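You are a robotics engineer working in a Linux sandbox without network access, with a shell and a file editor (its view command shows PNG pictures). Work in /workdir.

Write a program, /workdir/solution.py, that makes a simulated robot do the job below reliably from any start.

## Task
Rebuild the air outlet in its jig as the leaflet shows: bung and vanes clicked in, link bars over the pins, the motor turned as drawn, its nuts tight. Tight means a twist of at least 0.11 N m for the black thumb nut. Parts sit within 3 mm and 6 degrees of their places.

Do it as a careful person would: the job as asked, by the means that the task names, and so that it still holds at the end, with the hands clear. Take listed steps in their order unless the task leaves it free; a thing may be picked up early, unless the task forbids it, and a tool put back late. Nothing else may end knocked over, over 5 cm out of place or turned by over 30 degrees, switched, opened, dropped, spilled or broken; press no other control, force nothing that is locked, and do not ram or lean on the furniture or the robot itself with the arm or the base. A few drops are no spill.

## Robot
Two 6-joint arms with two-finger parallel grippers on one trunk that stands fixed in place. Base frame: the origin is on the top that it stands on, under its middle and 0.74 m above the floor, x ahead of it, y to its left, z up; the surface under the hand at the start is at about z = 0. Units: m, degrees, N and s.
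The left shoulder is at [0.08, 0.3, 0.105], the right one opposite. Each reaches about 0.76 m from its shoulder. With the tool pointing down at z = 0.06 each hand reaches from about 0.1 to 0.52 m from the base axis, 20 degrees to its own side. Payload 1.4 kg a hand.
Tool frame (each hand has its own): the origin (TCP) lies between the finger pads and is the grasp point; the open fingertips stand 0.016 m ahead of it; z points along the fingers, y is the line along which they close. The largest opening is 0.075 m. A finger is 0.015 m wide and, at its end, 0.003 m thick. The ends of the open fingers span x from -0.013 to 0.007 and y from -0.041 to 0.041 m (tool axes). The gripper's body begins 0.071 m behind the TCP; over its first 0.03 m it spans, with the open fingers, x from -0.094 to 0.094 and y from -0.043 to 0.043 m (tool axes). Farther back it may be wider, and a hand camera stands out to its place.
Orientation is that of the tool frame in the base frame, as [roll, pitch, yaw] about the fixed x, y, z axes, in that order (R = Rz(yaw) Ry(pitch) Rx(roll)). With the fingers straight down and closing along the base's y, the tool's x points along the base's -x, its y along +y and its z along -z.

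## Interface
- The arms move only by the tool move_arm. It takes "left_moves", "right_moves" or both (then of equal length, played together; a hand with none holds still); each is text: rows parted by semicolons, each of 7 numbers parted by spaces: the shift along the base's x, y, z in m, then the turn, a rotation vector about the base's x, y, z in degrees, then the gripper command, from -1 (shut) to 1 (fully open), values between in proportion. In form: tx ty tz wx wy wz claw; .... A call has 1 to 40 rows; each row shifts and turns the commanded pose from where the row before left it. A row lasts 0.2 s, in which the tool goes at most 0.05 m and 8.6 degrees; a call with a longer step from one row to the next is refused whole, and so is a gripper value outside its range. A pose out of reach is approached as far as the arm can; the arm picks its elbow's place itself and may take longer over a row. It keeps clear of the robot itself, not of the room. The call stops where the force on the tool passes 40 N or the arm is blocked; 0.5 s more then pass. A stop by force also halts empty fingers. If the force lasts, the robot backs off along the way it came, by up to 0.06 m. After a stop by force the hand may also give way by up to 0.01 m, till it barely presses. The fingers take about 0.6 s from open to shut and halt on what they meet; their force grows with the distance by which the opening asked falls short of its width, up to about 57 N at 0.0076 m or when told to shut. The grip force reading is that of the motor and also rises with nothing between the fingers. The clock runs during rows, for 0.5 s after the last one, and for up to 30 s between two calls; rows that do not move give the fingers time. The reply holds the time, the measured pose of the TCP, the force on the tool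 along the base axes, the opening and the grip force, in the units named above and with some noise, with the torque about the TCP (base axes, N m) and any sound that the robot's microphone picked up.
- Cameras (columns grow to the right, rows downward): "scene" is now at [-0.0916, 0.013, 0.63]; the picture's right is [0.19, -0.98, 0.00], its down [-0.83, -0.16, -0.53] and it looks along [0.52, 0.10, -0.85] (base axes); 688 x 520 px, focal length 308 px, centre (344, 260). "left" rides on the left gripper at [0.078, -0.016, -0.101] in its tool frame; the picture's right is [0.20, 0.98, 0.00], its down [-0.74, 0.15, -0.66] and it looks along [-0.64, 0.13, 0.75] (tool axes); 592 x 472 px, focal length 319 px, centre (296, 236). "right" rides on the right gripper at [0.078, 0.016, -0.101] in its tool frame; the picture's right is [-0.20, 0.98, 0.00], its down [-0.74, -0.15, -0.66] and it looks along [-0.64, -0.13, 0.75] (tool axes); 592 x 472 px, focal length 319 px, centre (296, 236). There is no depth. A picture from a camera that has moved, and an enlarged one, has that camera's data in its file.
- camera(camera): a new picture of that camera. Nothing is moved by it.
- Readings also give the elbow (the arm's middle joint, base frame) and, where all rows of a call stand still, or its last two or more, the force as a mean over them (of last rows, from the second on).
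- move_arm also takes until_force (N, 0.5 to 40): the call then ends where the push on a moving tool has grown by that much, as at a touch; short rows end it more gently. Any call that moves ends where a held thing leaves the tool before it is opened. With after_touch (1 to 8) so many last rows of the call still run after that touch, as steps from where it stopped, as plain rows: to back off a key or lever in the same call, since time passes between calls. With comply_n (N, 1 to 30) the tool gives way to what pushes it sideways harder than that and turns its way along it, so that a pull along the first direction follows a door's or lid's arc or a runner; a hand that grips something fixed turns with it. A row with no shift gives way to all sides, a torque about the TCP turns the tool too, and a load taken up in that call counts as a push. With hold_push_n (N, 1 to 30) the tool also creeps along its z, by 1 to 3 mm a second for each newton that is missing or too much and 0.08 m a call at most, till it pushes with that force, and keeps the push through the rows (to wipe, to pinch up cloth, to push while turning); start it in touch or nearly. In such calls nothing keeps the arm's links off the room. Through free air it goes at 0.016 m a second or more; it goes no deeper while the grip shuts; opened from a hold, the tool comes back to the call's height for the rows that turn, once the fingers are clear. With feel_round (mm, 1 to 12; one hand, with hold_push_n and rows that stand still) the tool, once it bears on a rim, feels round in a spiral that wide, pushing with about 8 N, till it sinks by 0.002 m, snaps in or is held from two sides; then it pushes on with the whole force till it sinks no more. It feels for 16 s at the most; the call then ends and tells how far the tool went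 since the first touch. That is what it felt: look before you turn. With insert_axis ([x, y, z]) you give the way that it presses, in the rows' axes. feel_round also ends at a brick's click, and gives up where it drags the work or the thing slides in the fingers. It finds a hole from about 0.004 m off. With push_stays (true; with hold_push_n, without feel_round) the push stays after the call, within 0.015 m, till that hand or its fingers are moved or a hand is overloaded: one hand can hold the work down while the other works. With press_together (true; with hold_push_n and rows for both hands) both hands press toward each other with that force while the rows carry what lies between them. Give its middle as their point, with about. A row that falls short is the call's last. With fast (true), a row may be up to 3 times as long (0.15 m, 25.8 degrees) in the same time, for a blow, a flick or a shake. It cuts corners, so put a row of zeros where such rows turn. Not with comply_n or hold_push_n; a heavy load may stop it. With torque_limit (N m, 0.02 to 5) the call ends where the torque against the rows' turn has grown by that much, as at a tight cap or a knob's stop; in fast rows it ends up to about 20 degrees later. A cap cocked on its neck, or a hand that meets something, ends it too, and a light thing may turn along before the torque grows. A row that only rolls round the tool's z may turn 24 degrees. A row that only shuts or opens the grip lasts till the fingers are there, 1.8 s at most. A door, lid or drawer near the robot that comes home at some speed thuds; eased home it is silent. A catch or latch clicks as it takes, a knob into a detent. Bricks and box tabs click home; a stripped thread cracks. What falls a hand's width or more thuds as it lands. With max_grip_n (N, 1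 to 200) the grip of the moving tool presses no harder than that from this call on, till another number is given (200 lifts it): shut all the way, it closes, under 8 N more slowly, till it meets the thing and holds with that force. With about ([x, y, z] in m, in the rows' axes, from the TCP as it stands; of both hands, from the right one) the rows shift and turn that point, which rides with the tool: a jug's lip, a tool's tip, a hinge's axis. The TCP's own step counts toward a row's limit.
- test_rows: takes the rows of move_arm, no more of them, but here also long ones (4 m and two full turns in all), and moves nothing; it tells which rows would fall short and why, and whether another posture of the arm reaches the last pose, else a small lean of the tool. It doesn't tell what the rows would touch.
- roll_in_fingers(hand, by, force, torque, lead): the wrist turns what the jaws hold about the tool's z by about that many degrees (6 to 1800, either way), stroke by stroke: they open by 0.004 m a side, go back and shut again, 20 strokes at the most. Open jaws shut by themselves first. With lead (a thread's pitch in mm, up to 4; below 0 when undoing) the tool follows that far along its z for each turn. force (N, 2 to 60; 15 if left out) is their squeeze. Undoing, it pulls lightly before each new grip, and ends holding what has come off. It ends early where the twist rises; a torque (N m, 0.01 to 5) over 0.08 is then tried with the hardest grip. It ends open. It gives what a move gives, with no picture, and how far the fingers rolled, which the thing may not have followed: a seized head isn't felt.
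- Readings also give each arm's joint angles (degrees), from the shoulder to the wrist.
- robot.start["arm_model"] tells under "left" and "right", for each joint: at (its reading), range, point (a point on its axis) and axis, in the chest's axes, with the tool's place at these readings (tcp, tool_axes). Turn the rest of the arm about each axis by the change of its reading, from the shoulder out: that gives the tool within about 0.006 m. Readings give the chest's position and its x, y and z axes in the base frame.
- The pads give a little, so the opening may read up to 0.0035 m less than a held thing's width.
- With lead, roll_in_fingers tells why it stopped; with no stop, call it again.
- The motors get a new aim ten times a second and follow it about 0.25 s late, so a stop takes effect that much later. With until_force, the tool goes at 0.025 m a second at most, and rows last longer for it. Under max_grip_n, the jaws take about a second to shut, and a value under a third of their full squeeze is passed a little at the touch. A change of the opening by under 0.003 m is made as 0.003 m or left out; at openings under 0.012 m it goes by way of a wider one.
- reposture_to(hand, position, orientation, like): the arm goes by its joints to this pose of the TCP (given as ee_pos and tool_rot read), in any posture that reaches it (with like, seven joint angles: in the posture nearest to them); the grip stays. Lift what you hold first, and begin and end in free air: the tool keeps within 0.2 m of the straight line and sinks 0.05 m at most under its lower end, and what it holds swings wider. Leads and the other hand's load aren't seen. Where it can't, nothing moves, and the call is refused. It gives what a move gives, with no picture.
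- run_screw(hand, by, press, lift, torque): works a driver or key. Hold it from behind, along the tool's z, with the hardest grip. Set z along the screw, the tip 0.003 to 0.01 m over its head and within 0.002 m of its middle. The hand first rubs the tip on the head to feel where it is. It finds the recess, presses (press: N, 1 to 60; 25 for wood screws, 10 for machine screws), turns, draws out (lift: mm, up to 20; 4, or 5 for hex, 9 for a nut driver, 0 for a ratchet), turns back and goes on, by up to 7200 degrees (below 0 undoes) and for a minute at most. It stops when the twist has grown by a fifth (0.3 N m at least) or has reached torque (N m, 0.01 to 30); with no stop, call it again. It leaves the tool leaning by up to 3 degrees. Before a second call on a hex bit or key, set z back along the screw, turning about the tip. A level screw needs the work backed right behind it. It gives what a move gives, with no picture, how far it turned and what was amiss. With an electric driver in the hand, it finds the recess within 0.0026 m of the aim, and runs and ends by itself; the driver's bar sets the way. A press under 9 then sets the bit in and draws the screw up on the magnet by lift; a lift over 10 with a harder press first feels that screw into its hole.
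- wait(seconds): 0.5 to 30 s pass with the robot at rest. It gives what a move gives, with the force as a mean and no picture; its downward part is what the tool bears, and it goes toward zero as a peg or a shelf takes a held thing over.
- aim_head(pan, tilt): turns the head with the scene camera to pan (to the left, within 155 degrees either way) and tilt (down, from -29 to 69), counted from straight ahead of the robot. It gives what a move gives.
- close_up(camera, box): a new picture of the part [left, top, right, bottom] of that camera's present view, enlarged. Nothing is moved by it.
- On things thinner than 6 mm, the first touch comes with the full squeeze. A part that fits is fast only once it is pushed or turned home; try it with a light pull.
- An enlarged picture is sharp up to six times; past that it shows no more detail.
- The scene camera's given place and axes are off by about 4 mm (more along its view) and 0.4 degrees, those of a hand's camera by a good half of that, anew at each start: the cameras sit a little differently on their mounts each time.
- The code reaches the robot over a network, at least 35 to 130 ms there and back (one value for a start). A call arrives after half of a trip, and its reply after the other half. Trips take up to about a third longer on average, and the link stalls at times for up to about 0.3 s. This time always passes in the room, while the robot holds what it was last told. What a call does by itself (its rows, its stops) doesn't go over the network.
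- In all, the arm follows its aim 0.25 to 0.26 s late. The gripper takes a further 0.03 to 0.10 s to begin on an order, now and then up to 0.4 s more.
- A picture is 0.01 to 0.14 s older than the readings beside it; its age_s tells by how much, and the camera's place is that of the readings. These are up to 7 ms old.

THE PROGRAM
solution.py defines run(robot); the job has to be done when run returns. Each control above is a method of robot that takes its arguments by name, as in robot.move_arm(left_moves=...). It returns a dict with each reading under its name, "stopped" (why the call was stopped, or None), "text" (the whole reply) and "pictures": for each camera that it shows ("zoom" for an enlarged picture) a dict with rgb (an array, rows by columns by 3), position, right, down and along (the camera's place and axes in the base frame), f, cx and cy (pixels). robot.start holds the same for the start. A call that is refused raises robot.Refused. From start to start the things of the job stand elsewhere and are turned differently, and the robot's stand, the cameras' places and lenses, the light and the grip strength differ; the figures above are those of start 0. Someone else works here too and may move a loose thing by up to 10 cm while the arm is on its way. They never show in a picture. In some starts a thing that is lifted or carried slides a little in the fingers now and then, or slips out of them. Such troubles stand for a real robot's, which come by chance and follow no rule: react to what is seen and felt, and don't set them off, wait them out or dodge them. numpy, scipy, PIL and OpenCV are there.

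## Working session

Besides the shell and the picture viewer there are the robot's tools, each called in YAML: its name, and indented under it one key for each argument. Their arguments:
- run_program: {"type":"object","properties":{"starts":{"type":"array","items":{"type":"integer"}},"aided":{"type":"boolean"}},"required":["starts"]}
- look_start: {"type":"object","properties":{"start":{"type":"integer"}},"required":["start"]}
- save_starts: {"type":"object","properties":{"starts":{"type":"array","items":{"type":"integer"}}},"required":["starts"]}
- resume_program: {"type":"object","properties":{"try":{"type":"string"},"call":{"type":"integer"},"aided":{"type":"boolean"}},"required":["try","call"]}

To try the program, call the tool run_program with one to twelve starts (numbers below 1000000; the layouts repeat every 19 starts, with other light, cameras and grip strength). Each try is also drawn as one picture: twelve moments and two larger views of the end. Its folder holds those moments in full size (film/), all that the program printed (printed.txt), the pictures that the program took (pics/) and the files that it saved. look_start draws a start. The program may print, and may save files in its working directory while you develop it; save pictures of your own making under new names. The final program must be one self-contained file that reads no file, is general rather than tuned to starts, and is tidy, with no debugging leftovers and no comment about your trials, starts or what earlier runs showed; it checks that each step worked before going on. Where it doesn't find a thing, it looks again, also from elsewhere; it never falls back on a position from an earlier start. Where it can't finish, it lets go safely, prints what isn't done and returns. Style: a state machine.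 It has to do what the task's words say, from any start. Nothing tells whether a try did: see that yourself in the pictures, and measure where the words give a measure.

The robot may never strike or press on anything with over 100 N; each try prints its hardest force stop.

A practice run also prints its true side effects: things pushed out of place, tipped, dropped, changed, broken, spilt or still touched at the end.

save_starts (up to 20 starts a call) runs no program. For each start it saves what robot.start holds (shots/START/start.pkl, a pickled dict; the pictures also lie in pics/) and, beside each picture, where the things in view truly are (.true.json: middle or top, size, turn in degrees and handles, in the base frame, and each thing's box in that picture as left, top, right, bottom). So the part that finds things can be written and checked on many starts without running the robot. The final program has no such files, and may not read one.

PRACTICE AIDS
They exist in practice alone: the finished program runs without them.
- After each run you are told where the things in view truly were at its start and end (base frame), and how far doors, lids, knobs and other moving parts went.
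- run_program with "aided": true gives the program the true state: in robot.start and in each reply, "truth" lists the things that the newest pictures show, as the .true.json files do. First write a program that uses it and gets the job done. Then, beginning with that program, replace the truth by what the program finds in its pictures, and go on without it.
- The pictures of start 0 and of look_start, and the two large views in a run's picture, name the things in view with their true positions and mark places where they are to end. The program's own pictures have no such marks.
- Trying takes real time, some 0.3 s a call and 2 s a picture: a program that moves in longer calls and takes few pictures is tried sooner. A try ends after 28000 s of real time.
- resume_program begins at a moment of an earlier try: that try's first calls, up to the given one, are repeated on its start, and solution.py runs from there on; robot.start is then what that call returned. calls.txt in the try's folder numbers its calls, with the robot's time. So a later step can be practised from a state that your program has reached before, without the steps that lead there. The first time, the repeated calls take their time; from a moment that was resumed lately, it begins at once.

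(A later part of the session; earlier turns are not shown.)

```bash
cd /workdir; ls; wc -l src/*.py exp/*.py; cat src/a_head.py src/b_shape.py
```

```text
build.py
dev.py
exp
fit_boards.py
fit_fingers.py
fit_frame.py
fit_parts.py
fit_vane.py
fit_vane2.py
kin.py
lib0.py
mock.py
mont.py
pics
runs
shots
solution.py
src
start0
t1.py
tmp
   99 src/a_head.py
  149 src/b_shape.py
  101 src/c_models.py
  279 src/d_fit.py
  303 src/e_arm.py
   37 exp/e1.py
   33 exp/e2.py
   25 exp/e3.py
   38 exp/e4.py
   88 exp/e5.py
   42 exp/x0.py
 1194 total
"""Rebuilds the air conditioner outlet in its jig: bung, vanes, link bars, motor, nuts.

Parts are found in the pictures by fitting the outlines of small 3-D models.  The hand
cameras see the held part and the outlet frame together, and the arms are steered by
the difference between the two, with their joint friction made up for.  Units: m, rad.
"""
import cv2
import numpy as np
from scipy import ndimage
from scipy.linalg import block_diag
from scipy.spatial import ConvexHull
from scipy.spatial.transform import Rotation

MM = 1e-3
DEG = np.pi / 180
EX, EY, EZ = np.eye(3)
OPEN = 75 * MM


# ---------------------------------------------------------------------------- poses

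def rot(vector):
    """Rotation matrix of a rotation vector."""
    return cv2.Rodrigues(np.array(vector, float))[0]


def rotvec(matrix):
    return Rotation.from_matrix(matrix[:3, :3]).as_rotvec()


def square(matrix):
    """The rotation nearest to a matrix of rounded numbers."""
    return Rotation.from_matrix(np.array(matrix, float)).as_matrix()


def unit(v):
    v = np.asarray(v, float)
    return v / (np.linalg.norm(v, axis=-1, keepdims=True) + 1e-12)


def wrap(angle):
    return (angle + np.pi) % (2 * np.pi) - np.pi


def pose(position=(0, 0, 0), rotation=None):
    t = np.eye(4)
    t[:3, 3] = position
    if rotation is not None:
        t[:3, :3] = rotation
    return t


def shift(x=0.0, y=0.0, z=0.0):
    return pose((x, y, z))


def turn(axis, angle):
    return pose(rotation=rot(np.asarray(axis) * angle))


def flat_pose(x, y, z, yaw):
    return pose((x, y, z), rot(EZ * yaw))


def yaw_of(t):
    return np.arctan2(t[1, 0], t[0, 0])


def inv(t):
    return pose(-t[:3, :3].T @ t[:3, 3], t[:3, :3].T)


def apply(t, points):
    return np.asarray(points, float) @ t[:3, :3].T + t[:3, 3]


def offset(six):
    """Pose of a shift and a rotation vector."""
    return pose(six[:3], rot(six[3:]))


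def as_six(t):
    return np.r_[t[:3, 3], rotvec(t)]


def adjoint(t):
    """Turns a small shift and turn, given in the axes t, into the same motion in those t stands in."""
    r = t[:3, :3]
    return np.block([[r, np.cross(t[:3, 3], r.T).T], [0 * r, r]])


def spread(*values, of=None):
    """Covariance of three errors in mm and three in degrees.

    They are along and about a thing's own axes or, given its pose, the axes it stands in.
    """
    axes = np.kron(np.eye(2), np.eye(3) if of is None else of[:3, :3])
    return axes.T @ np.diag(np.square(np.multiply(values, [MM, MM, MM, DEG, DEG, DEG]))) @ axes


# --------------------------------------------------------------------------- shapes

class Shape:
    """Edges to look for in a picture and triangles that hide them.

    Each edge has two ends, the normals of its two faces, and a shade: +1 where the
    face seen is known to be brighter than what lies beyond, -1 darker, 0 unknown.
    """

    def __init__(self, ends=(), normals=(), shade=(), triangles=()):
        self.ends = np.reshape(ends, (-1, 2, 3))
        self.normals = np.reshape(normals, (-1, 2, 3))
        self.shade = np.reshape(shade, -1)
        self.triangles = np.reshape(triangles, (-1, 3, 3))

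    def __add__(self, other):
        return Shape(*(np.concatenate([getattr(self, k), getattr(other, k)])
                       for k in ("ends", "normals", "shade", "triangles")))

    def at(self, t):
        return Shape(apply(t, self.ends), self.normals @ t[:3, :3].T, self.shade,
                     apply(t, self.triangles))

    def mute(self):
        """The same body as a mere obstacle to the view."""
        return Shape(triangles=self.triangles)

    def only(self, test):
        """Keeps the edges whose middle (x, y, z in mm) passes the test."""
        keep = test(*(self.ends.mean(1) / MM).T)
        return Shape(self.ends[keep], self.normals[keep], self.shade[keep], self.triangles)


def cover(outline):
    """Splits a simple counter-clockwise polygon into triangles of indices."""
    def area(a, b, c):
        return (b[0] - a[0]) * (c[1] - a[1]) - (b[1] - a[1]) * (c[0] - a[0])

    left, out = list(range(len(outline))), []
    while len(left) > 2:
        for k in range(len(left)):
            ear = [left[k - 2], left[k - 1], left[k]]
            a, b, c = outline[ear]
            if area(a, b, c) >= 0 and not any(
                    min(area(a, b, p), area(b, c, p), area(c, a, p)) > 0
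                    for p in outline[[i for i in left if i not in ear]]):
                break
        out.append(ear)
        left.remove(ear[1])
    return out


def loft(rings, shade=0):
    """Closed body through counter-clockwise rings of points (mm), from the bottom up."""
    rings = np.array(rings, float) * MM
    ahead = np.roll(rings, -1, 1)
    side = unit(np.cross(ahead[1:] - rings[:-1], rings[1:] - ahead[:-1]))
    lids = np.broadcast_to(EZ, (1,) + rings.shape[1:])
    faces = np.concatenate([-lids, side, lids])
    ends = [np.stack([rings, ahead], 2), np.stack([rings[:-1], rings[1:]], 2)]
    normals = [np.stack([faces[:-1], faces[1:]], 2), np.stack([np.roll(side, 1, 1), side], 2)]
    ends, normals = (np.concatenate([a.reshape(-1, 2, 3) for a in x]) for x in (ends, normals))
    walls = [np.stack([rings[:-1], ahead[:-1], ahead[1:]], 2),
             np.stack([rings[:-1], ahead[1:], rings[1:]], 2)]
    lid = np.array(cover(rings[0, :, :2]))
    triangles = [w.reshape(-1, 3, 3) for w in walls] + [rings[-1][lid], rings[0][lid[:, ::-1]]]
    return Shape(ends, normals, np.full(len(ends), shade), np.concatenate(triangles))


def level(outline, z):
    return np.c_[outline, np.full(len(outline), z)]


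def circle(radius, x=0.0, y=0.0, n=24):
    a = (np.arange(n) + 0.5) * 2 * np.pi / n
    radius *= 2 / (1 + np.cos(np.pi / n))
    return np.c_[x + radius * np.cos(a), y + radius * np.sin(a)]


def rectangle(x0, x1, y0, y1):
    return np.array([(x0, y0), (x1, y0), (x1, y1), (x0, y1)], float)


def rounded(half_x, half_y, radius, x=0.0, y=0.0):
    a = (np.arange(4)[:, None] + np.linspace(0, 1, 4)) * np.pi / 2
    corner = np.array([(1, 1), (-1, 1), (-1, -1), (1, -1)]) * (half_x - radius, half_y - radius)
    return (corner[:, None] + radius * np.stack([np.cos(a), np.sin(a)], 2)).reshape(-1, 2) + (x, y)


def prism(outline, z0, z1, shade=0):
    return loft([level(outline, z0), level(outline, z1)], shade)


def box(x0, x1, y0, y1, z0, z1, shade=0):
    return prism(rectangle(x0, x1, y0, y1), z0, z1, shade)


def lathe(profile, x=0.0, y=0.0, shade=0, n=24):
    """Round body of (radius, z) pairs."""
    return loft([level(circle(r, x, y, n), z) for r, z in profile], shade)


def hole(outline, z, shade=1):
    """Rim of a hole in a level face."""
    ring = level(outline, z) * MM
    ahead = np.roll(ring, -1, 0)
    wall = unit(np.cross(EZ, ahead - ring))
    return Shape(np.stack([ring, ahead], 1), np.stack([np.tile(EZ, (len(ring), 1)), wall], 1),
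                 np.full(len(ring), 2 * shade))


def hull(points):
    """Convex obstacle round some points (mm)."""
    points = np.array(points, float) * MM
    h = ConvexHull(points)
    t = points[h.simplices]
    flip = np.sum(np.cross(t[:, 1] - t[:, 0], t[:, 2] - t[:, 0]) * h.equations[:, :3], 1) < 0
    t[flip] = t[flip, ::-1]
    return Shape(triangles=t)


def join(shapes):
    return sum(shapes, Shape())

def dots(shape, n=40):
    """Points spread over a shape's faces, with their normals."""
    a, b, c = shape.triangles.transpose(1, 0, 2)
    normal = np.cross(b - a, c - a)
    area = np.cumsum(np.linalg.norm(normal, axis=1))
    k = np.searchsorted(area, (np.arange(n) + 0.5) / n * area[-1])
    u, v = (np.arange(n)[:, None] * (0.7549, 0.5698) % 1).T[..., None]
    u, v = np.where(u + v > 1, 1 - u, u), np.where(u + v > 1, 1 - v, v)
    return a[k] + u * (b - a)[k] + v * (c - a)[k], unit(normal[k])


def spots(xs, ys, z):
    """A grid of points (mm) on a level face."""
    points = np.array([(x, y, z) for x in xs for y in ys], float) * MM
    return points, np.tile(EZ, (len(points), 1))


class Model:
    """A shape with patches of colour: (name of the colour, weight, points and normals)."""

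    def __init__(self, shape, *patches):
        self.shape, self.patches = shape, patches
```

```bash
cd /workdir; cat src/c_models.py src/d_fit.py
```

```text
# ---------------------------------------------------------------- the parts (in mm)
# The frame's axes: origin on the table under its middle, x toward its back wall,
# y toward the drain hole, z up.

DECK = 21.0
SLOTS = (165, 127, 89, 51, -3, -41, -79, -117)
DRAIN = (-13.0, 203.0)
WELL = (0.0, -178.0)
STUDS = (27.0, -27.0)

FRAME_BODY = join([
    box(-43, 43, -225, 225, 5, DECK),
    loft([level(rectangle(32, 43, -140, 225), DECK), level(rectangle(40, 43, -140, 225), 39)]),
    box(-43, -40, -140, 225, DECK, 25),
    box(-40, 34, -140, -137, DECK, 33),
    box(-52.7, 52.7, -253, 253, 0, 5),
    box(-50.4, 50.4, 226.4, 232.4, 5, 14),
    box(-50.4, 50.4, -232.4, -226.4, 5, 14)])
SLOT_RIMS = [hole(rectangle(-8.5, 8.5, y - 2.5, y + 2.5), DECK) for y in SLOTS]
DRAIN_RIM = hole(circle(7.15, *DRAIN), DECK - 0.5)
WELL_RIM = hole(circle(17.75, *WELL, n=36), DECK - 0.5)
STUD_PINS = [lathe([(2, DECK), (2, 34), (1, 35.2)], x, WELL[1], n=12) for x in STUDS]
FRAME_LINES = join([
    FRAME_BODY.only(lambda x, y, z: (abs(y) > 224) & (abs(x) < 30) & (z > 3) & (abs(y) != 226.4)),
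    Shape(*(getattr(FRAME_BODY.only(lambda x, y, z: (z > 38) & (x > 42.5)), k)
            for k in ("ends", "normals", "shade"))),
    box(-43, 43, -225, -142, 5, DECK).only(lambda x, y, z: (abs(x) > 42) & (z > 20))])
FRAME_FACES = FRAME_BODY.mute() + join(SLOT_RIMS + STUD_PINS) + DRAIN_RIM + WELL_RIM + FRAME_LINES
FRAME = Model(
    FRAME_FACES,
    ("white", 3, spots((-30, -15, 15, 26), np.linspace(-215, 185, 9), DECK)),
    ("white", 2, spots((0,), np.add.outer(SLOTS, (-10, 10)).ravel(), DECK)),
    ("hollow", 4, spots((-4, 4), SLOTS, DECK)),
    ("hollow", 1, spots((-8, 8), (WELL[1] - 8, WELL[1] + 8), DECK)),
    ("hollow", 0.7, spots(DRAIN[:1], DRAIN[1:], DECK)),
    ("blue", 1, spots((-30, 0, 30), (-229.4, 229.4), 14)),
    ("table", 2, spots((-66,), np.linspace(-240, 240, 9), 0)))

# A vane's axes: origin under its collar, in the middle of the tongue; x toward its pin.
BLADE = prism(np.array([(22, 3), (24, 8), (24, 40), (6, 40), (2, 52), (-8, 56), (-22, 52), (-30, 40),
                        (-32, 30), (-26, 12), (-12, 3)], float), -1.6, 1.6).at(turn(EX, 90 * DEG))
PIN = 17.9
VANE_BODY = join([BLADE, prism(rounded(13.85, 5.9, 2.8), 0, 2.9), lathe([(3.4, 37), (3.4, 40)], PIN, n=12),
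                  lathe([(1.8, 40), (1.8, 51), (0.3, 54)], PIN, n=12)])
TONGUE = loft([level(rectangle(-x, x, -y, y), z)
               for x, y, z in ((7.1, 1.1, -10.4), (8.25, 2.25, -8), (8.25, 2.25, 0))])
VANE = Model(VANE_BODY + TONGUE, ("black", 1, dots(VANE_BODY, 60)))

# A link bar lies along its y.  The motor's ears lie along its x, its plug on its -y side.
BAR_BODY = box(-6, 6, -65, 65, 0, 8)
BAR = Model(BAR_BODY + join(hole(rounded(2.7, 2.7, 2, 0, y), 8) for y in (-57, -19, 19, 57)),
            ("teal", 1, dots(BAR_BODY, 60)))

EAR = 12.4
PLUG = box(-7.9, 7.9, -23.3, -15, 12.3, 21.4)
MOTOR = Model(
    join([lathe([(17.45, 0), (17.45, 21.4), (16.85, 22)], n=36), PLUG, hole(rectangle(-4.5, 4.5, -11.5, 11.5), 22, -1)]
         + [box(*sorted((16 * k, 33 * k)), -6.1, 6.1, 11, EAR) + hole(rounded(2.65, 2.65, 2, 27 * k), EAR)
            for k in (1, -1)]),
    ("blue", 2, spots((-5, 0, 5), (-21.5, -19), 21.4)),
    ("metal", 2, spots((-12, -7, 7, 12), (-10, 0, 10), 22)),
    ("metal", 1, spots((-31, -21, 21, 31), (-4, 4), EAR)),
    ("table|wood", 1, spots((-28, 28), (-20, 20), 6)))

# The bung and a nut stand on their origin, as they do when fitted.
BUNG_BODY = join([lathe([(5.6, 0), (6.9, 2.1), (6.9, 10.6)]), lathe([(11, 10.6), (11, 13.7)]),
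                  lathe([(8, 13.7), (8, 25.3), (7.3, 26)])])
BUNG = Model(BUNG_BODY, ("red", 1, dots(BUNG_BODY, 60)))
SLEEVE, HEAD = lathe([(5.3, 0), (5.3, 12)]), lathe([(9, 12), (9, 23)])
NUT = Model(SLEEVE + HEAD + hole(circle(2.4, n=12), 23),
            ("brass", 1, dots(lathe([(5.3, 0), (5.3, 8)]), 30)), ("black", 1, dots(HEAD, 40)))

# The wooden boards that the parts come on, and the leaflet, which leans back.
HOLDERS = [shift(0, y * MM, 20 * MM) for y in (60, 20, -20, -60)]
HOLDER = box(-13.8, 13.8, -7.8, 7.8, -12, 0)
RACK_BODY = box(-30, 30, -85, 85, 0, 8) + join(HOLDER.at(t) for t in HOLDERS)
RAIL_SEATS = [shift(x * MM, 0, 17 * MM) for x in (-25, 25)]
RAILS_BODY = box(-50, 50, -75, 75, 0, 8) + join(box(-45, 45, y - 5, y + 5, 8, 17) for y in (-40, 40))
TRAY_BODY = join([box(-55, 55, -75, 75, 0, 8), lathe([(12, 8), (12, 20)], 30, -32), hole(circle(7.3, 30, -32), 20)]
                 + [lathe([(1.6, 8), (1.6, 15)], -32, y, n=8).mute() for y in (0, -48)])
LEAN = shift(z=3 * MM) @ turn(EY, 30 * DEG)
LEAFLET_BODY = box(0, 6, -210, 210, 0, 297).at(LEAN)

# A finger from its root to its tip: z, the near and far x, and the inner and outer y.
FINGER = [(-42, 6.7, -55, 2.3, 19.3), (-25, 6.5, -40.1, 1.4, 12.35), (-11.6, 6.75, -26.9, 0.27, 6.65),
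          (4, 6.3, -14.6, -0.15, 4.4), (14.5, 6.1, -4.75, -0.1, 2.5), (16, 2.5, -4.5, 0.5, 2)]


def fingers(gap):
    """The gripper as its own camera sees it, in tool axes."""
    half = gap / MM / 2
    shape = box(-94, 14, -50, 50, -120, -59).mute()
    for side in (1, -1):
        shape += loft([level(rectangle(far, near, *sorted((side * (half + a), side * (half + b)))), z)
                       for z, near, far, a, b in FINGER], -1).only(lambda x, y, z: z > -38)
        shape += hull([(x, side * (half + y), z) for z, near, far, outer in
                       ((-41, 7, -56, 20), (-52, 8, -94, 28), (-70, 8, -94, 28))
                       for x in (near, far) for y in (2, outer)])
    return shape


# ------------------------------------------------------------------ pictures, fitting

# The ranges of lightness, blueness and greenness (logarithms) that make up each colour.
TABLE_TINT = (0.0, 0.42, 0.03)
COLOURS = {
    "table": ((-1.2, 0.25, -0.1), (0.7, 0.75, 0.15)),
    "white": ((0.1, -0.3, -0.1), (3.0, 0.22, 0.12)),
    "metal": ((-1.3, -0.35, -0.1), (3.0, 0.3, 0.12)),
    "hollow": ((-5.0, -0.4, -0.2), (0.05, 0.6, 0.2)),
    "black": ((-5.0, -0.45, -0.2), (-0.7, 0.6, 0.2)),
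    "wood": ((-2.2, -1.2, -0.07), (0.9, -0.35, 0.25)),
    "brass": ((-2.0, -3.0, 0.22), (1.2, -0.6, 1.5)),
    "red": ((-2.5, -3.0, -2.0), (1.0, -0.5, -0.22)),
    "teal": ((-1.6, 0.45, 0.25), (1.0, 2.0, 1.0)),
    "blue": ((-1.6, 0.75, -0.15), (0.8, 2.0, 0.2))}
UNSEEN = 0.35


class Picture:
    """A camera's picture.  Points are given in the camera's axes: right, down, along."""

    def __init__(self, data):
        self.rgb = np.asarray(data["rgb"])
        self.f = float(data["f"])
        self.centre = np.array([data["cx"], data["cy"]], float) - 0.5
        self.size = np.array(self.rgb.shape[1::-1])
        self.pose = pose(data["position"], square(np.transpose([data[k] for k in ("right", "down", "along")])))
        self.smooth = cv2.GaussianBlur(self.rgb.astype(np.float32), (0, 0), 0.7)
        r, g, b = np.log(self.smooth + 4).transpose(2, 0, 1)
        self.tints = np.stack([(r + g + b) / 3, b - r, g - (r + b) / 2], 2)
        self.cover = Shape()
        self.covered = np.zeros(self.rgb.shape[:2], np.uint8)
        self.maps = {}

    def cast(self):
        """How the table's tint in this picture differs from its usual one."""
        light, blue, green = tints = self.tints[::3, ::3].reshape(-1, 3).T
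        table = (blue > 0.25) & (blue < 0.8) & (abs(green) < 0.15) & (light > 3.7)
        return np.median(tints[:, table], 1) - TABLE_TINT if table.sum() > 200 else np.array([4.4, 0, 0])

    def hide(self, shape):
        """Notes something that stands in the view."""
        self.cover += shape.mute()
        for triangle in shape.triangles[(shape.triangles[..., 2] > 0.01).all(1)]:
            cv2.fillConvexPoly(self.covered, np.clip(self.project(triangle), -9e3, 9e3).astype(np.int32), 1)

    def colour(self, name, blur=0):
        """How well each pixel has a colour, from 0 to 1."""
        if (name, blur) not in self.maps:
            if blur:
                image = cv2.GaussianBlur(self.colour(name), (0, 0), blur)
            elif "|" in name:
                image = np.max([self.colour(part) for part in name.split("|")], 0)
            else:
                low, high = np.array(COLOURS[name], np.float32)
                inside = np.minimum(self.tints - low, high - self.tints) / np.float32((0.25, 0.12, 0.08))
                image = np.where(self.covered, np.float32(UNSEEN), np.clip(inside + 0.5, 0, 1).prod(2))
            self.maps[name, blur] = image
        return self.maps[name, blur]

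    def edges(self):
        """For eight directions across an edge, each pixel's distance from the nearest such edge."""
        if "edges" not in self.maps:
            light = self.smooth.mean(2, keepdims=True)
            image = cv2.GaussianBlur(light + 1.7 * (self.smooth - light), (0, 0), 0.8)
            gx, gy = (cv2.Sobel(image, -1, *way) / (6.4 + 0.16 * light) for way in ((1, 0), (0, 1)))
            xx, xy, yy = ((a * b).mean(2) for a, b in ((gx, gx), (gx, gy), (gy, gy)))
            angle = np.arctan2(2 * xy, xx - yy) / 2
            size = np.sqrt(np.hypot(2 * xy, xx - yy))
            size = 100 * np.minimum(size / max(0.35, 2.2 * np.median(size[::4, ::4])), 300)
            found = cv2.Canny((size * np.cos(angle)).astype(np.int16), (size * np.sin(angle)).astype(np.int16),
                              100, 200, L2gradient=True) > 0
            apart = [np.abs((angle * 8 / np.pi - k + 4) % 8 - 4) for k in range(8)]
            self.maps["edges"] = np.array([cv2.distanceTransform(np.uint8(~found | (a > 1.1)), cv2.DIST_L2, 3)
                                           for a in apart])
        return self.maps["edges"]

    def project(self, points):
        return self.centre + self.f * points[..., :2] / np.maximum(points[..., 2:], 1e-3)

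    def ray(self, pixels):
        xy = (np.asarray(pixels, float) - self.centre) / self.f
        return np.concatenate([xy, np.ones_like(xy[..., :1])], -1)

    def shows(self, pixels, margin=0):
        return np.all((pixels >= margin) & (pixels <= self.size - 1 - margin), -1)

    def sample(self, pixels, image=None):
        grid = np.ascontiguousarray(pixels, np.float32).reshape(len(pixels), -1, 2)
        out = cv2.remap(self.smooth if image is None else image, grid, None, cv2.INTER_LINEAR,
                        borderMode=cv2.BORDER_REPLICATE)
        return out.reshape(pixels.shape[:-1] + (-1,))


def hidden(points, triangles, slack=0.35 * MM):
    """Which points lie behind one of the triangles, all in camera axes."""
    a, b, c = triangles.transpose(1, 0, 2)
    normal = np.cross(b - a, c - a)
    depth = np.sum(normal * a, 1)
    front = depth < 0
    a, b, c, normal, depth = a[front], b[front], c[front], normal[front], depth[front]
    inside = points @ normal.T - depth < -slack * np.linalg.norm(normal, axis=1)
    for p, q in ((a, b), (b, c), (c, a)):
        inside &= points @ np.cross(p, q).T <= 0
    return inside.any(1)


class Outline:
    """Points along those edges of a shape that a picture should show."""

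    def __init__(self, shape, placed, picture, obstacles=None, step=6.0, most=450):
        seen = shape.at(placed)
        facing = np.einsum("nkj,nj->nk", seen.normals, -unit(seen.ends.mean(1))) > 0
        sharp = np.sum(seen.normals[:, 0] * seen.normals[:, 1], 1) < 0.8
        rim = np.abs(shape.shade) == 2
        use = (facing[:, 0] != facing[:, 1]) | (facing.all(1) & sharp)
        edge = np.flatnonzero(np.where(rim, facing[:, 0], use))
        fine = 1.5 * np.median(np.abs(seen.ends[..., 2])) / picture.f
        length = np.linalg.norm(np.diff(seen.ends[edge], axis=1)[:, 0], axis=1)
        count = np.clip(length / fine, 1, 400).astype(int)
        share = np.concatenate([(np.arange(n) + 0.5) / n for n in count] + [[]])
        piece = np.repeat(1.0 / count, count)
        edge = np.repeat(edge, count)
        along = seen.ends[edge, 1] - seen.ends[edge, 0]
        points = seen.ends[edge, 0] + share[:, None] * along
        pixels = picture.project(points)
        run = picture.project(points + along * piece[:, None]) - pixels
        length = np.linalg.norm(run, axis=1) * (picture.shows(pixels, 4) & (points[:, 2] > 0.02))
        step = max(step, length.sum() / (1.6 * most))
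        keep = np.flatnonzero(np.diff(np.floor(np.cumsum(length) / step), prepend=0))
        triangles = np.concatenate([s.triangles for s in (seen, picture.cover, obstacles or Shape())])
        keep = keep[~hidden(points[keep], triangles)]
        self.edge, self.share, self.step = edge[keep], share[keep], step
        self.pixels = pixels[keep]
        self.points = apply(inv(placed), points[keep])
        self.across = unit(run[keep])[:, ::-1] * (1, -1)
        outward = seen.normals[self.edge].sum(1)
        outward = picture.project(points[keep] + 1e-4 * outward) - self.pixels
        is_rim = rim[self.edge]
        side = np.where(is_rim, 1.0, np.sign(np.sum(outward * self.across, 1)) + 1e-9)
        self.across *= np.sign(side)[:, None]
        border = is_rim | (facing[self.edge, 0] != facing[self.edge, 1])
        self.shade = np.sign(shape.shade[self.edge]) * border
        self.border = border

    def search(self, picture, reach, choices=4):
        """Finds the steps in colour across the outline: their offsets and strengths."""
        s = np.arange(-reach - 2, reach + 3.0)
        along = self.across[:, ::-1] * (1, -1)
        line = self.pixels[:, None] + s[:, None] * self.across[:, None]
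        colour = np.mean([picture.sample(line + k * along[:, None]) for k in (-2, -1, 0, 1, 2)], 0)
        slope = (colour[:, 2:] - colour[:, :-2]) / 2
        brighter = slope.mean(2)
        size = np.sqrt(brighter ** 2 + 3 * slope.var(2))
        a, b, c = size[:, :-2], size[:, 1:-1], size[:, 2:]
        peak = (b >= a) & (b > c)
        where = s[2:-2] + 0.5 * (a - c) / np.where(peak, a - 2 * b + c, -1)
        contrast = b / (0.8 + 0.02 * colour[:, 2:-2].mean(2))
        strength = peak * contrast ** 2 / (contrast ** 2 + 4) * (contrast > 0.7)
        wrong = self.shade[:, None] * brighter[:, 1:-1] > 0.5 * b
        strength = strength * np.where(wrong, 0.1, 1.0) * (1 + 0.1 * np.log1p(contrast))
        best = np.argsort(-strength, 1)[:, :choices]
        return np.take_along_axis(where, best, 1), np.take_along_axis(strength, best, 1)


class Fit:
    """Where a shape is in camera axes, how sure that is, and how much of it was seen."""

    def __init__(self, placed, covariance, support, count):
        self.pose, self.covariance, self.support, self.count = placed, covariance, support, count


def fit_shape(shape, pictures, guess, doubt, obstacles=None, reach=(8, 4, 3), prior=None):
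    """Moves a shape from a guessed pose till its edges lie on those of the pictures.

    The pictures share one camera position.  doubt is the covariance, along and about the
    shape's own axes, of its distance from the prior pose (the guess, if none is given).
    """
    prior = guess if prior is None else prior
    stiff = np.linalg.inv(doubt)
    placed, info, support, count = guess, stiff, 0.0, 0
    for span in reach:
        rows, offsets, strengths, borders = [], [], [], []
        for picture in pictures:
            o = Outline(shape, placed, picture, obstacles)
            if len(o.edge) < 6:
                continue
            p = apply(placed, o.points)
            pull = np.c_[o.across, -np.sum(o.across * p[:, :2], 1) / p[:, 2]] * picture.f / p[:, 2:]
            pull = pull @ placed[:3, :3]
            rows.append(np.c_[pull, np.cross(o.points, pull)])
            where, strength = o.search(picture, span)
            offsets.append(where)
            strengths.append(strength)
            borders.append(o.border)
        if not rows:
            return Fit(placed, np.linalg.inv(stiff), 0.0, 0)
        rows, offsets, strengths, borders = map(np.concatenate, (rows, offsets, strengths, borders))
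        away, move = as_six(inv(prior) @ placed), np.zeros(6)
        for width in np.geomspace(0.6 * span, max(0.7, 0.15 * span), 10):
            miss = offsets - (rows @ move)[:, None]
            weight = strengths * np.exp(-0.5 * (miss / width) ** 2)
            weight /= weight.sum(1, keepdims=True) + 0.25
            total = weight.sum(1) / (2 + width ** 2)
            info = rows.T @ (rows * total[:, None]) + stiff
            aim = (weight * offsets).sum(1) / (2 + width ** 2)
            move = np.linalg.solve(info, rows.T @ aim - stiff @ away)
        placed = placed @ offset(move)
        met = ((np.abs(offsets - (rows @ move)[:, None]) < 1.3) & (strengths > 0.25)).any(1)
        support, count = met[borders].sum() / max(borders.sum(), 1), int(met.sum())
    return Fit(placed, np.linalg.inv(info), support, count)


def colour_scores(model, picture, poses, blur=0):
    """How well a model's colours match the picture at each of many poses."""
    total = 0
    for name, weight, (points, normals) in model.patches:
        seen = points @ poses[:, :3, :3].swapaxes(1, 2) + poses[:, None, :3, 3]
        facing = np.clip(-3 * np.sum(normals @ poses[:, :3, :3].swapaxes(1, 2) * unit(seen), 2), 0, 1)
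        pixels = picture.project(seen)
        match = np.where(picture.shows(pixels), picture.sample(pixels, picture.colour(name, blur))[..., 0], UNSEEN)
        total = total + weight * (np.sum(match * facing, 1) + UNSEEN / 4) / (facing.sum(1) + 1 / 4)
    return total / sum(patch[1] for patch in model.patches)


def edge_scores(outline, picture, poses, blur):
    """How near an outline lies to the picture's edges at each of many poses."""
    pixels = picture.project(outline.points @ poses[:, :3, :3].swapaxes(1, 2) + poses[:, None, :3, 3])
    u, v = np.clip(pixels + 0.5, 0, picture.size - 1).astype(int).transpose(2, 0, 1)
    way = np.round(np.arctan2(*outline.across.T[::-1]) * 8 / np.pi).astype(int) % 8
    near = 1 / (1 + np.square(picture.edges()[way, v, u] / blur))
    return np.where(picture.shows(pixels), near, UNSEEN).sum(1) / (len(way) + 1)


def search(model, picture, guess, doubt, obstacles=None, tries=1000, wanted=4):
    """Random search round a guess for a few different poses whose edges and colours match."""
    random = np.random.default_rng(0)
    root = np.linalg.cholesky(doubt)
    outline = Outline(model.shape, guess, picture, obstacles, 3, 110)
    if len(outline.points) < 6:
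        return guess[None]

    def moved(draws):
        moves = draws @ root.T
        poses = np.tile(np.eye(4), (len(draws), 1, 1))
        poses[:, :3, 3], poses[:, :3, :3] = moves[:, :3], Rotation.from_rotvec(moves[:, 3:]).as_matrix()
        return guess @ poses

    slides = np.array([picture.project(apply(t, outline.points)) - outline.pixels for t in moved(0.01 * np.eye(6))])
    slides = 100 * slides.reshape(6, -1) / np.sqrt(len(outline.points))
    strengths, ways = np.linalg.eigh(slides @ slides.T)
    strengths = np.sqrt(np.abs(strengths)) + 1e-6
    parents, width = np.zeros((1, 6)), 1.3 * strengths.max()
    while True:
        draws = random.standard_normal((tries, 6)) * np.minimum(width / strengths, 1.3 if len(parents) == 1 else 0.5)
        draws = parents[np.arange(tries) % len(parents)] + draws @ ways.T
        draws[:len(parents)] = parents
        poses = moved(draws)
        scores = (edge_scores(outline, picture, poses, 1 + 0.2 * width) - 0.004 * np.sum(draws ** 2, 1)
                  + 0.5 * colour_scores(model, picture, poses, 2 ** round(np.log2(0.5 + 0.2 * width)) // 1))
        order, best = np.argsort(-scores), []
        while len(order) and len(best) < (wanted if width < 1.5 else 14):
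            best.append(order[0])
            order = order[np.linalg.norm((draws[order] - draws[order[0]]) @ slides, axis=1) > 2 + 0.5 * width]
        if width < 1.5:
            return poses[best][scores[best] > scores.max() - 0.15]
        parents, width = draws[best], 0.45 * width


def locate(model, picture, guess, doubt, obstacles=None, tries=1000):
    """The best fit of a model near a guess."""
    fits = [fit_shape(model.shape, [picture], start, doubt, obstacles, (5, 3), guess)
            for start in search(model, picture, guess, doubt, obstacles, tries)]
    for fit in fits:
        fit.colour = colour_scores(model, picture, fit.pose[None])[0]
        away = as_six(inv(guess) @ fit.pose)
        fit.merit = fit.support + 0.5 * fit.colour - 0.003 * away @ np.linalg.solve(doubt, away)
    return max(fits, key=lambda fit: fit.merit)
```

```bash
cd /workdir; cat src/e_arm.py
```

```text
# ----------------------------------------------------------------------------- arms

class Chain:
    """Kinematics of one arm.  The methods take any number of postures at once."""

    USED = [0, 1, 3, 4, 5, 6]

    def __init__(self, start, side, foot=np.eye(4), tip=np.eye(4)):
        model, chest = start["arm_model"][side], foot @ pose(start["chest position"])
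        self.at, self.range = (np.radians(model[k])[self.USED] for k in ("at", "range"))
        self.points = apply(chest, model["point"])[self.USED]
        self.axes = unit(np.array(model["axis"])[self.USED]) @ chest[:3, :3].T
        self.home = chest @ pose(model["tcp"], square(np.transpose(model["tool_axes"]))) @ tip
        self.twists = np.zeros((6, 4, 4))
        self.twists[:, :3, :3] = np.cross(np.eye(3), self.axes[:, None])
        self.twists[:, :3, 3] = np.cross(self.points, self.axes)

    def links(self, q):
        """How each link has moved from the start."""
        angle = (q - self.at)[..., None, None]
        t = np.eye(4) + np.sin(angle) * self.twists + (1 - np.cos(angle)) * (self.twists @ self.twists)
        for k in range(1, 6):
            t[..., k, :, :] = t[..., k - 1, :, :] @ t[..., k, :, :]
        return t

    def tool(self, q):
        return self.links(q)[..., 5, :, :] @ self.home

    def joints(self, links):
        return np.einsum("...kij,kj->...ki", links[..., :3, :3], self.points) + links[..., :3, 3]

    def jacobian(self, q):
        links = self.links(q)
        tool = links[..., 5, :, :] @ self.home
        axes = np.einsum("...kij,kj->...ki", links[..., :3, :3], self.axes)
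        swing = np.cross(axes, tool[..., None, :3, 3] - self.joints(links))
        return tool, np.concatenate([swing, axes], -1).swapaxes(-1, -2)

    def solve(self, goals, seed=None):
        """Joint angles for tool poses, and whether they reach them."""
        shape, goals = goals.shape[:-2], goals.reshape(-1, 4, 4)
        q = np.tile(self.at if seed is None else seed, (len(goals), 1))
        if seed is None:
            wrists = [t[..., :3, :] @ (-0.04, 0, -0.18, 1) - self.points[0] for t in (goals, self.home)]
            bearing, first = (np.arctan2(w[..., 1], w[..., 0]) for w in wrists)
            q[:, 0] += (bearing - first) * np.sign(self.axes[0, 2])
        left = np.zeros(len(goals))
        busy = np.arange(len(goals))
        for _ in range(30):
            tool, jacobian = self.jacobian(q[busy])
            twist = goals[busy, :3, :3] @ tool[:, :3, :3].swapaxes(1, 2)
            miss = np.c_[goals[busy, :3, 3] - tool[:, :3, 3], Rotation.from_matrix(twist).as_rotvec()]
            left[busy] = np.abs(miss).max(1)
            back = jacobian.swapaxes(1, 2)
            step = np.linalg.solve(back @ jacobian + 1e-5 * np.eye(6), back @ miss[..., None])[..., 0]
            step /= np.maximum(1, np.abs(step).max(1, keepdims=True) / 0.5)
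            before = q[busy]
            q[busy] = np.clip(before + step, *self.range.T)
            busy = busy[np.abs(q[busy] - before).max(1) > 1e-5]
            if not len(busy):
                break
        return q.reshape(shape + (6,)), (left < 1e-4).reshape(shape)


class Calibration:
    """How an arm differs from its readings, learnt from its camera's views of the frame.

    The unknowns, six each: the place of its foot, that of its tip, the joints' offsets,
    their sag, which grows with the tool's lever, and a rest that fades as the arm moves on.
    """

    PLAY = np.array([0.19, 0.07, 0.07, 0.07, 0.16, 0.08]) * DEG
    REST = 0.12 * DEG

    def __init__(self, start, side):
        self.start, self.side = start, side
        self.chain = Chain(start, side)
        self.foot = pose(self.chain.points[0])
        self.x = np.zeros(30)
        self.doubt = block_diag(spread(8, 8, 6, 0.7, 0.7, 0.7), spread(0.5, 0.5, 0.5, 0.2, 0.2, 0.2),
                                *(np.eye(6) * v ** 2 for v in (2 * DEG, 1.5 * DEG, self.REST)))
        self.slack = np.zeros(6)

    def error(self, q, slack):
        offsets, sag, rest = self.x[12:].reshape(3, 6)
        return offsets + sag * self.chain.jacobian(q)[1][..., 2, :] + rest - self.PLAY * slack

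    def moved(self, by):
        self.slack = np.clip(self.slack + by / self.PLAY, -1, 1)
        kept = np.exp(-np.abs(by).max() / (30 * DEG))
        self.x[24:] *= kept
        self.doubt[24:] *= kept
        self.doubt[:, 24:] *= kept
        self.doubt[24:, 24:] += np.eye(6) * (1 - kept ** 2) * self.REST ** 2

    def expect(self, q, mount, thing):
        """A thing's pose in the camera's axes, and how it changes with the unknowns."""
        def motion(origin):
            return adjoint(inv(thing) @ origin)

        tool, jacobian = self.chain.jacobian(q + self.error(q, self.slack))
        joints = motion(pose(tool[:3, 3])) @ jacobian
        return inv(tool @ mount) @ thing, -np.hstack([motion(self.foot), motion(tool), joints,
                                                      joints * jacobian[2], joints])

    def observe(self, q, mount, frame, fit):
        noise = fit.covariance + spread(0.05, 0.05, 0.05, 0.02, 0.02, 0.02)
        before = self.x
        for _ in range(3):
            seen, slope = self.expect(q, mount, frame)
            gain = self.doubt @ slope.T @ np.linalg.inv(slope @ self.doubt @ slope.T + noise)
            self.x = before + gain @ (as_six(inv(seen) @ fit.pose) + slope @ (self.x - before))
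            self.chain = Chain(self.start, self.side, self.foot @ offset(self.x[:6]) @ inv(self.foot),
                               offset(self.x[6:12]))
        self.doubt = self.doubt - gain @ slope @ self.doubt
        self.doubt = (self.doubt + self.doubt.T) / 2


class Arm:
    """One arm: what it reads, what it was last told, and how its joints trail that.

    A joint comes to rest a dead band short of its aim, so each aim is set that much
    ahead of the angle wanted.  The band and a bias are learnt from every free move.
    Tool poses given to or by an arm are true ones, as far as the calibration knows.
    """

    BAND = np.array([0.5, 1.1, 1.0, 1.5, 1.15, 0.95]) * DEG
    STIFFNESS = np.array([80, 80, 80, 10, 10, 10])

    def __init__(self, robot, side):
        self.robot, self.side = robot, side
        self.motors, self.calibration = Chain(robot.start, side), Calibration(robot.start, side)
        self.q, self.aim, self.claw = self.motors.at, self.motors.home, 1.0
        self.lag = np.c_[np.zeros(6), self.BAND]
        self.lag_doubt = np.eye(2) * (self.BAND[:, None, None] * 0.4) ** 2
        self.take(robot.start)

    def take(self, reply):
        """Takes the readings; the finer ones of the tool's place sharpen the angles."""
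        q = np.radians(reply[self.side + "_joint angles"])[Chain.USED]
        tool, jacobian = self.motors.jacobian(q)
        swing, miss = jacobian[:3], reply[self.side + "_ee_pos"] - tool[:3, 3]
        self.set_angles(q + swing.T @ np.linalg.solve(swing @ swing.T + 0.02 * np.eye(3), miss))
        self.gap = reply[self.side + "_finger_gap"]
        self.force = np.array(reply.get(self.side + "_mean force", reply[self.side + "_ft_force"]))
        self.reply = reply

    def set_angles(self, q):
        self.calibration.moved(q - self.q)
        self.q = q

    @property
    def chain(self):
        return self.calibration.chain

    def true_angles(self):
        return self.q + self.calibration.error(self.q, self.calibration.slack)

    def tool(self):
        return self.chain.tool(self.true_angles())

    def line(self, goal, start=None, step=0.02):
        """True postures along a straight line, or None where one is out of reach."""
        start = self.true_angles() if start is None else start
        first = self.chain.tool(start)
        move, twist = goal[:3, 3] - first[:3, 3], rotvec(goal @ inv(first))
        n = int(max(np.linalg.norm(move) / step, np.linalg.norm(twist) * 0.2 / step)) + 1
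        poses = [pose(first[:3, 3] + s * move, rot(s * twist) @ first[:3, :3]) for s in np.arange(1, n + 1) / n]
        path, reached = self.chain.solve(np.array(poses), start)
        return path if reached.all() else None

    def send(self, aims, **options):
        """Moves the aim through some poses.  Returns why the arm stopped early, if it did."""
        rows = []
        for aim in aims:
            move, twist = aim[:3, 3] - self.aim[:3, 3], rotvec(aim @ inv(self.aim)) / DEG
            n = int(max(np.linalg.norm(move) / 0.048, np.linalg.norm(twist) / 8.3)) + 1
            row = np.r_[move / n, twist / n, self.claw].round(5)
            rows += [" ".join("%.5f" % v for v in row)] * n
            self.aim = pose(self.aim[:3, 3] + n * row[:3], rot(n * row[3:6] * DEG) @ self.aim[:3, :3])
        for k in range(0, len(rows), 40):
            self.take(self.robot.move_arm(**{self.side + "_moves": ";".join(rows[k:k + 40])}, **options))
            if self.reply["stopped"]:
                self.lose_aim()
                break
        return self.reply["stopped"]

    def lose_aim(self):
        """The robot has set the aim by itself: it is now somewhere near the tool."""
        self.aim = self.motors.tool(self.q)
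        self.lag[:, 0] = 0
        self.lag_doubt[:, 0, 0] += (1.5 * self.BAND) ** 2

    def follow(self, path, rest=2, free=True, **options):
        """Goes through true postures, with all joints starting and arriving together."""
        begin = self.true_angles()
        steps = np.diff(np.vstack([begin, path]), axis=0)
        ways = np.clip(steps * min(len(steps), 4) / (0.12 * DEG), -1, 1) ** 3
        slack = self.calibration.slack + (ways - self.calibration.slack) * np.abs(ways)
        angles = path - self.calibration.error(self.q + path - begin, slack)
        leads = self.lag[:, 0] + self.lag[:, 1] * ways
        aims = np.vstack([self.q + leads[0], angles + leads] + [angles[-1] + leads[-1]] * rest)
        aims = np.clip(aims, *(self.chain.range + (0.01, -0.01)).T)
        before = self.q
        stopped = self.send(self.motors.tool(aims), **options)
        if free and not stopped:
            last_leg = np.abs(np.sum(steps * (np.cumprod((steps * steps[-1] > 0)[::-1], 0)[::-1]), 0))
            self.learn(aims[-1], ways[-1], np.minimum(last_leg, np.abs(self.q - before) + last_leg / 2),
                       np.abs(steps).sum(0))
        return stopped

    def press(self, goal, force, point=None):
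        """Leans on something: aims as far past a tool pose as gives a force (N) at a point."""
        wanted = self.chain.solve(goal, self.true_angles())[0]
        tool, jacobian = self.chain.jacobian(wanted)
        lever = np.zeros(3) if point is None else point - tool[:3, 3]
        give = jacobian.T @ np.r_[force, np.cross(lever, force)] / self.STIFFNESS
        ways = np.linalg.lstsq(jacobian, np.r_[unit(force), 0, 0, 0], rcond=0.01)[0] * 2 * MM
        lead = self.lag[:, 0] + self.lag[:, 1] * np.clip(ways / (0.12 * DEG), -1, 1) ** 3
        aim = self.motors.tool(self.q + wanted - self.true_angles() + give + lead)
        return self.send([self.aim @ offset(as_six(inv(self.aim) @ aim) * s) for s in (1 / 3, 2 / 3, 1, 1)])

    def learn(self, aim, ways, last_leg, travel):
        for j in range(6):
            doubt, h = self.lag_doubt[j], np.array([1.0, ways[j]])
            doubt += np.diag([0.02, 0.015]) * self.BAND[j] ** 2 * min(travel[j] / (5 * DEG) + 0.15, 1.5)
            if abs(ways[j]) == 1 and last_leg[j] > 0.15 * DEG:
                noise = (0.1 * self.BAND[j]) ** 2 * (1 + (0.5 * DEG / last_leg[j]) ** 2)
                gain = doubt @ h / (h @ doubt @ h + noise)
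                self.lag[j] += gain * (aim[j] - self.q[j] - h @ self.lag[j])
                doubt -= np.outer(gain, h @ doubt)
        self.lag[:, 1] = np.clip(self.lag[:, 1], 0.3 * self.BAND, 2.2 * self.BAND)

    def grip(self, gap, **options):
        self.claw = float(np.clip(2 * gap / OPEN - 1, -1, 1))
        return self.send([self.aim] * 2, **options)


class Eye:
    """A camera.  On a hand, its true place follows from the calibration and from its fingers."""

    def __init__(self, robot, name, arm=None):
        self.robot, self.name, self.arm = robot, name, arm
        self.whole = Picture(robot.start["pictures"][name])
        self.cast = self.whole.cast()
        if arm:
            self.mount = self.told_mount = inv(arm.motors.home) @ self.whole.pose

    def pose(self):
        return self.arm.tool() @ self.mount if self.arm else self.whole.pose

    def look(self, points=None, most=4.0):
        """A new picture, enlarged so far that it just holds the points (base axes)."""
        size = self.whole.size
        if points is not None:
            pixels = np.clip(self.whole.project(apply(inv(self.pose()), points)), 0, size)
            low, high = pixels.min(0), pixels.max(0)
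            half = size / 2 * max(np.max((high - low) / size), 1 / most)
            middle = np.clip((low + high) / 2, half, size - half)
        if points is None or half[0] > 0.45 * size[0]:
            picture = Picture(self.robot.camera(camera=self.name)["pictures"][self.name])
        else:
            frame = [int(v) for v in np.r_[middle - half, middle + half]]
            picture = Picture(self.robot.close_up(camera=self.name, box=frame)["pictures"]["zoom"])
        picture.tints -= np.float32(self.cast)
        if self.arm:
            self.arm.set_angles(self.arm.motors.solve(picture.pose @ inv(self.told_mount), self.arm.q)[0])
            picture.pose = self.pose()
            picture.hide(fingers(self.arm.gap).at(inv(self.mount)))
        return picture

    def find_mount(self):
        """Finds where the camera sits from its view of the open fingers."""
        shape, told = fingers(self.arm.gap), inv(self.told_mount)
        picture = self.look(apply(self.arm.tool(), np.array([(0, -52, 22), (0, 52, 22), (0, 0, -20)]) * MM))
        picture.cover = Shape()
        doubt = spread(2.5, 2.5, 2.5, 0.25, 0.25, 0.25)
        fits = [fit_shape(shape, [picture], told @ shift(*start), doubt, reach=(20, 12, 8, 4, 3), prior=told)
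                for start in 3 * MM * np.vstack([(0, 0, 0), np.eye(3), -np.eye(3)])]
        fit = max(fits, key=lambda f: f.support)
        if fit.support > 0.6:
            self.mount = inv(fit.pose)
        return fit.support > 0.6

    def find_frame(self, picture, frame, obstacles=None):
        """Fits the frame in a picture just taken and, if it fits, learns from that."""
        calibration = self.arm.calibration
        guess, slope = calibration.expect(self.arm.q, self.mount, frame)
        doubt = slope @ calibration.doubt @ slope.T
        wide = 4 * doubt + spread(2, 2, 2, 1, 1, 1)
        fit = fit_shape(FRAME.shape, [picture], guess, wide, obstacles, (10, 6, 4, 3))
        if fit.support < 0.8 or np.trace(doubt[:3, :3]) > (5 * MM) ** 2:
            other = locate(FRAME, picture, guess, doubt + spread(2, 2, 2, 0.7, 0.7, 0.7), obstacles, 2500)
            other = fit_shape(FRAME.shape, [picture], other.pose, wide, obstacles, (4, 3))
            fit = max(fit, other, key=lambda f: f.support)
        self.last = fit
        if fit.support < 0.65 or fit.count < 40:
            return False
        calibration.observe(self.arm.q, self.mount, frame, fit)
        picture.pose = self.pose()
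        return True
```

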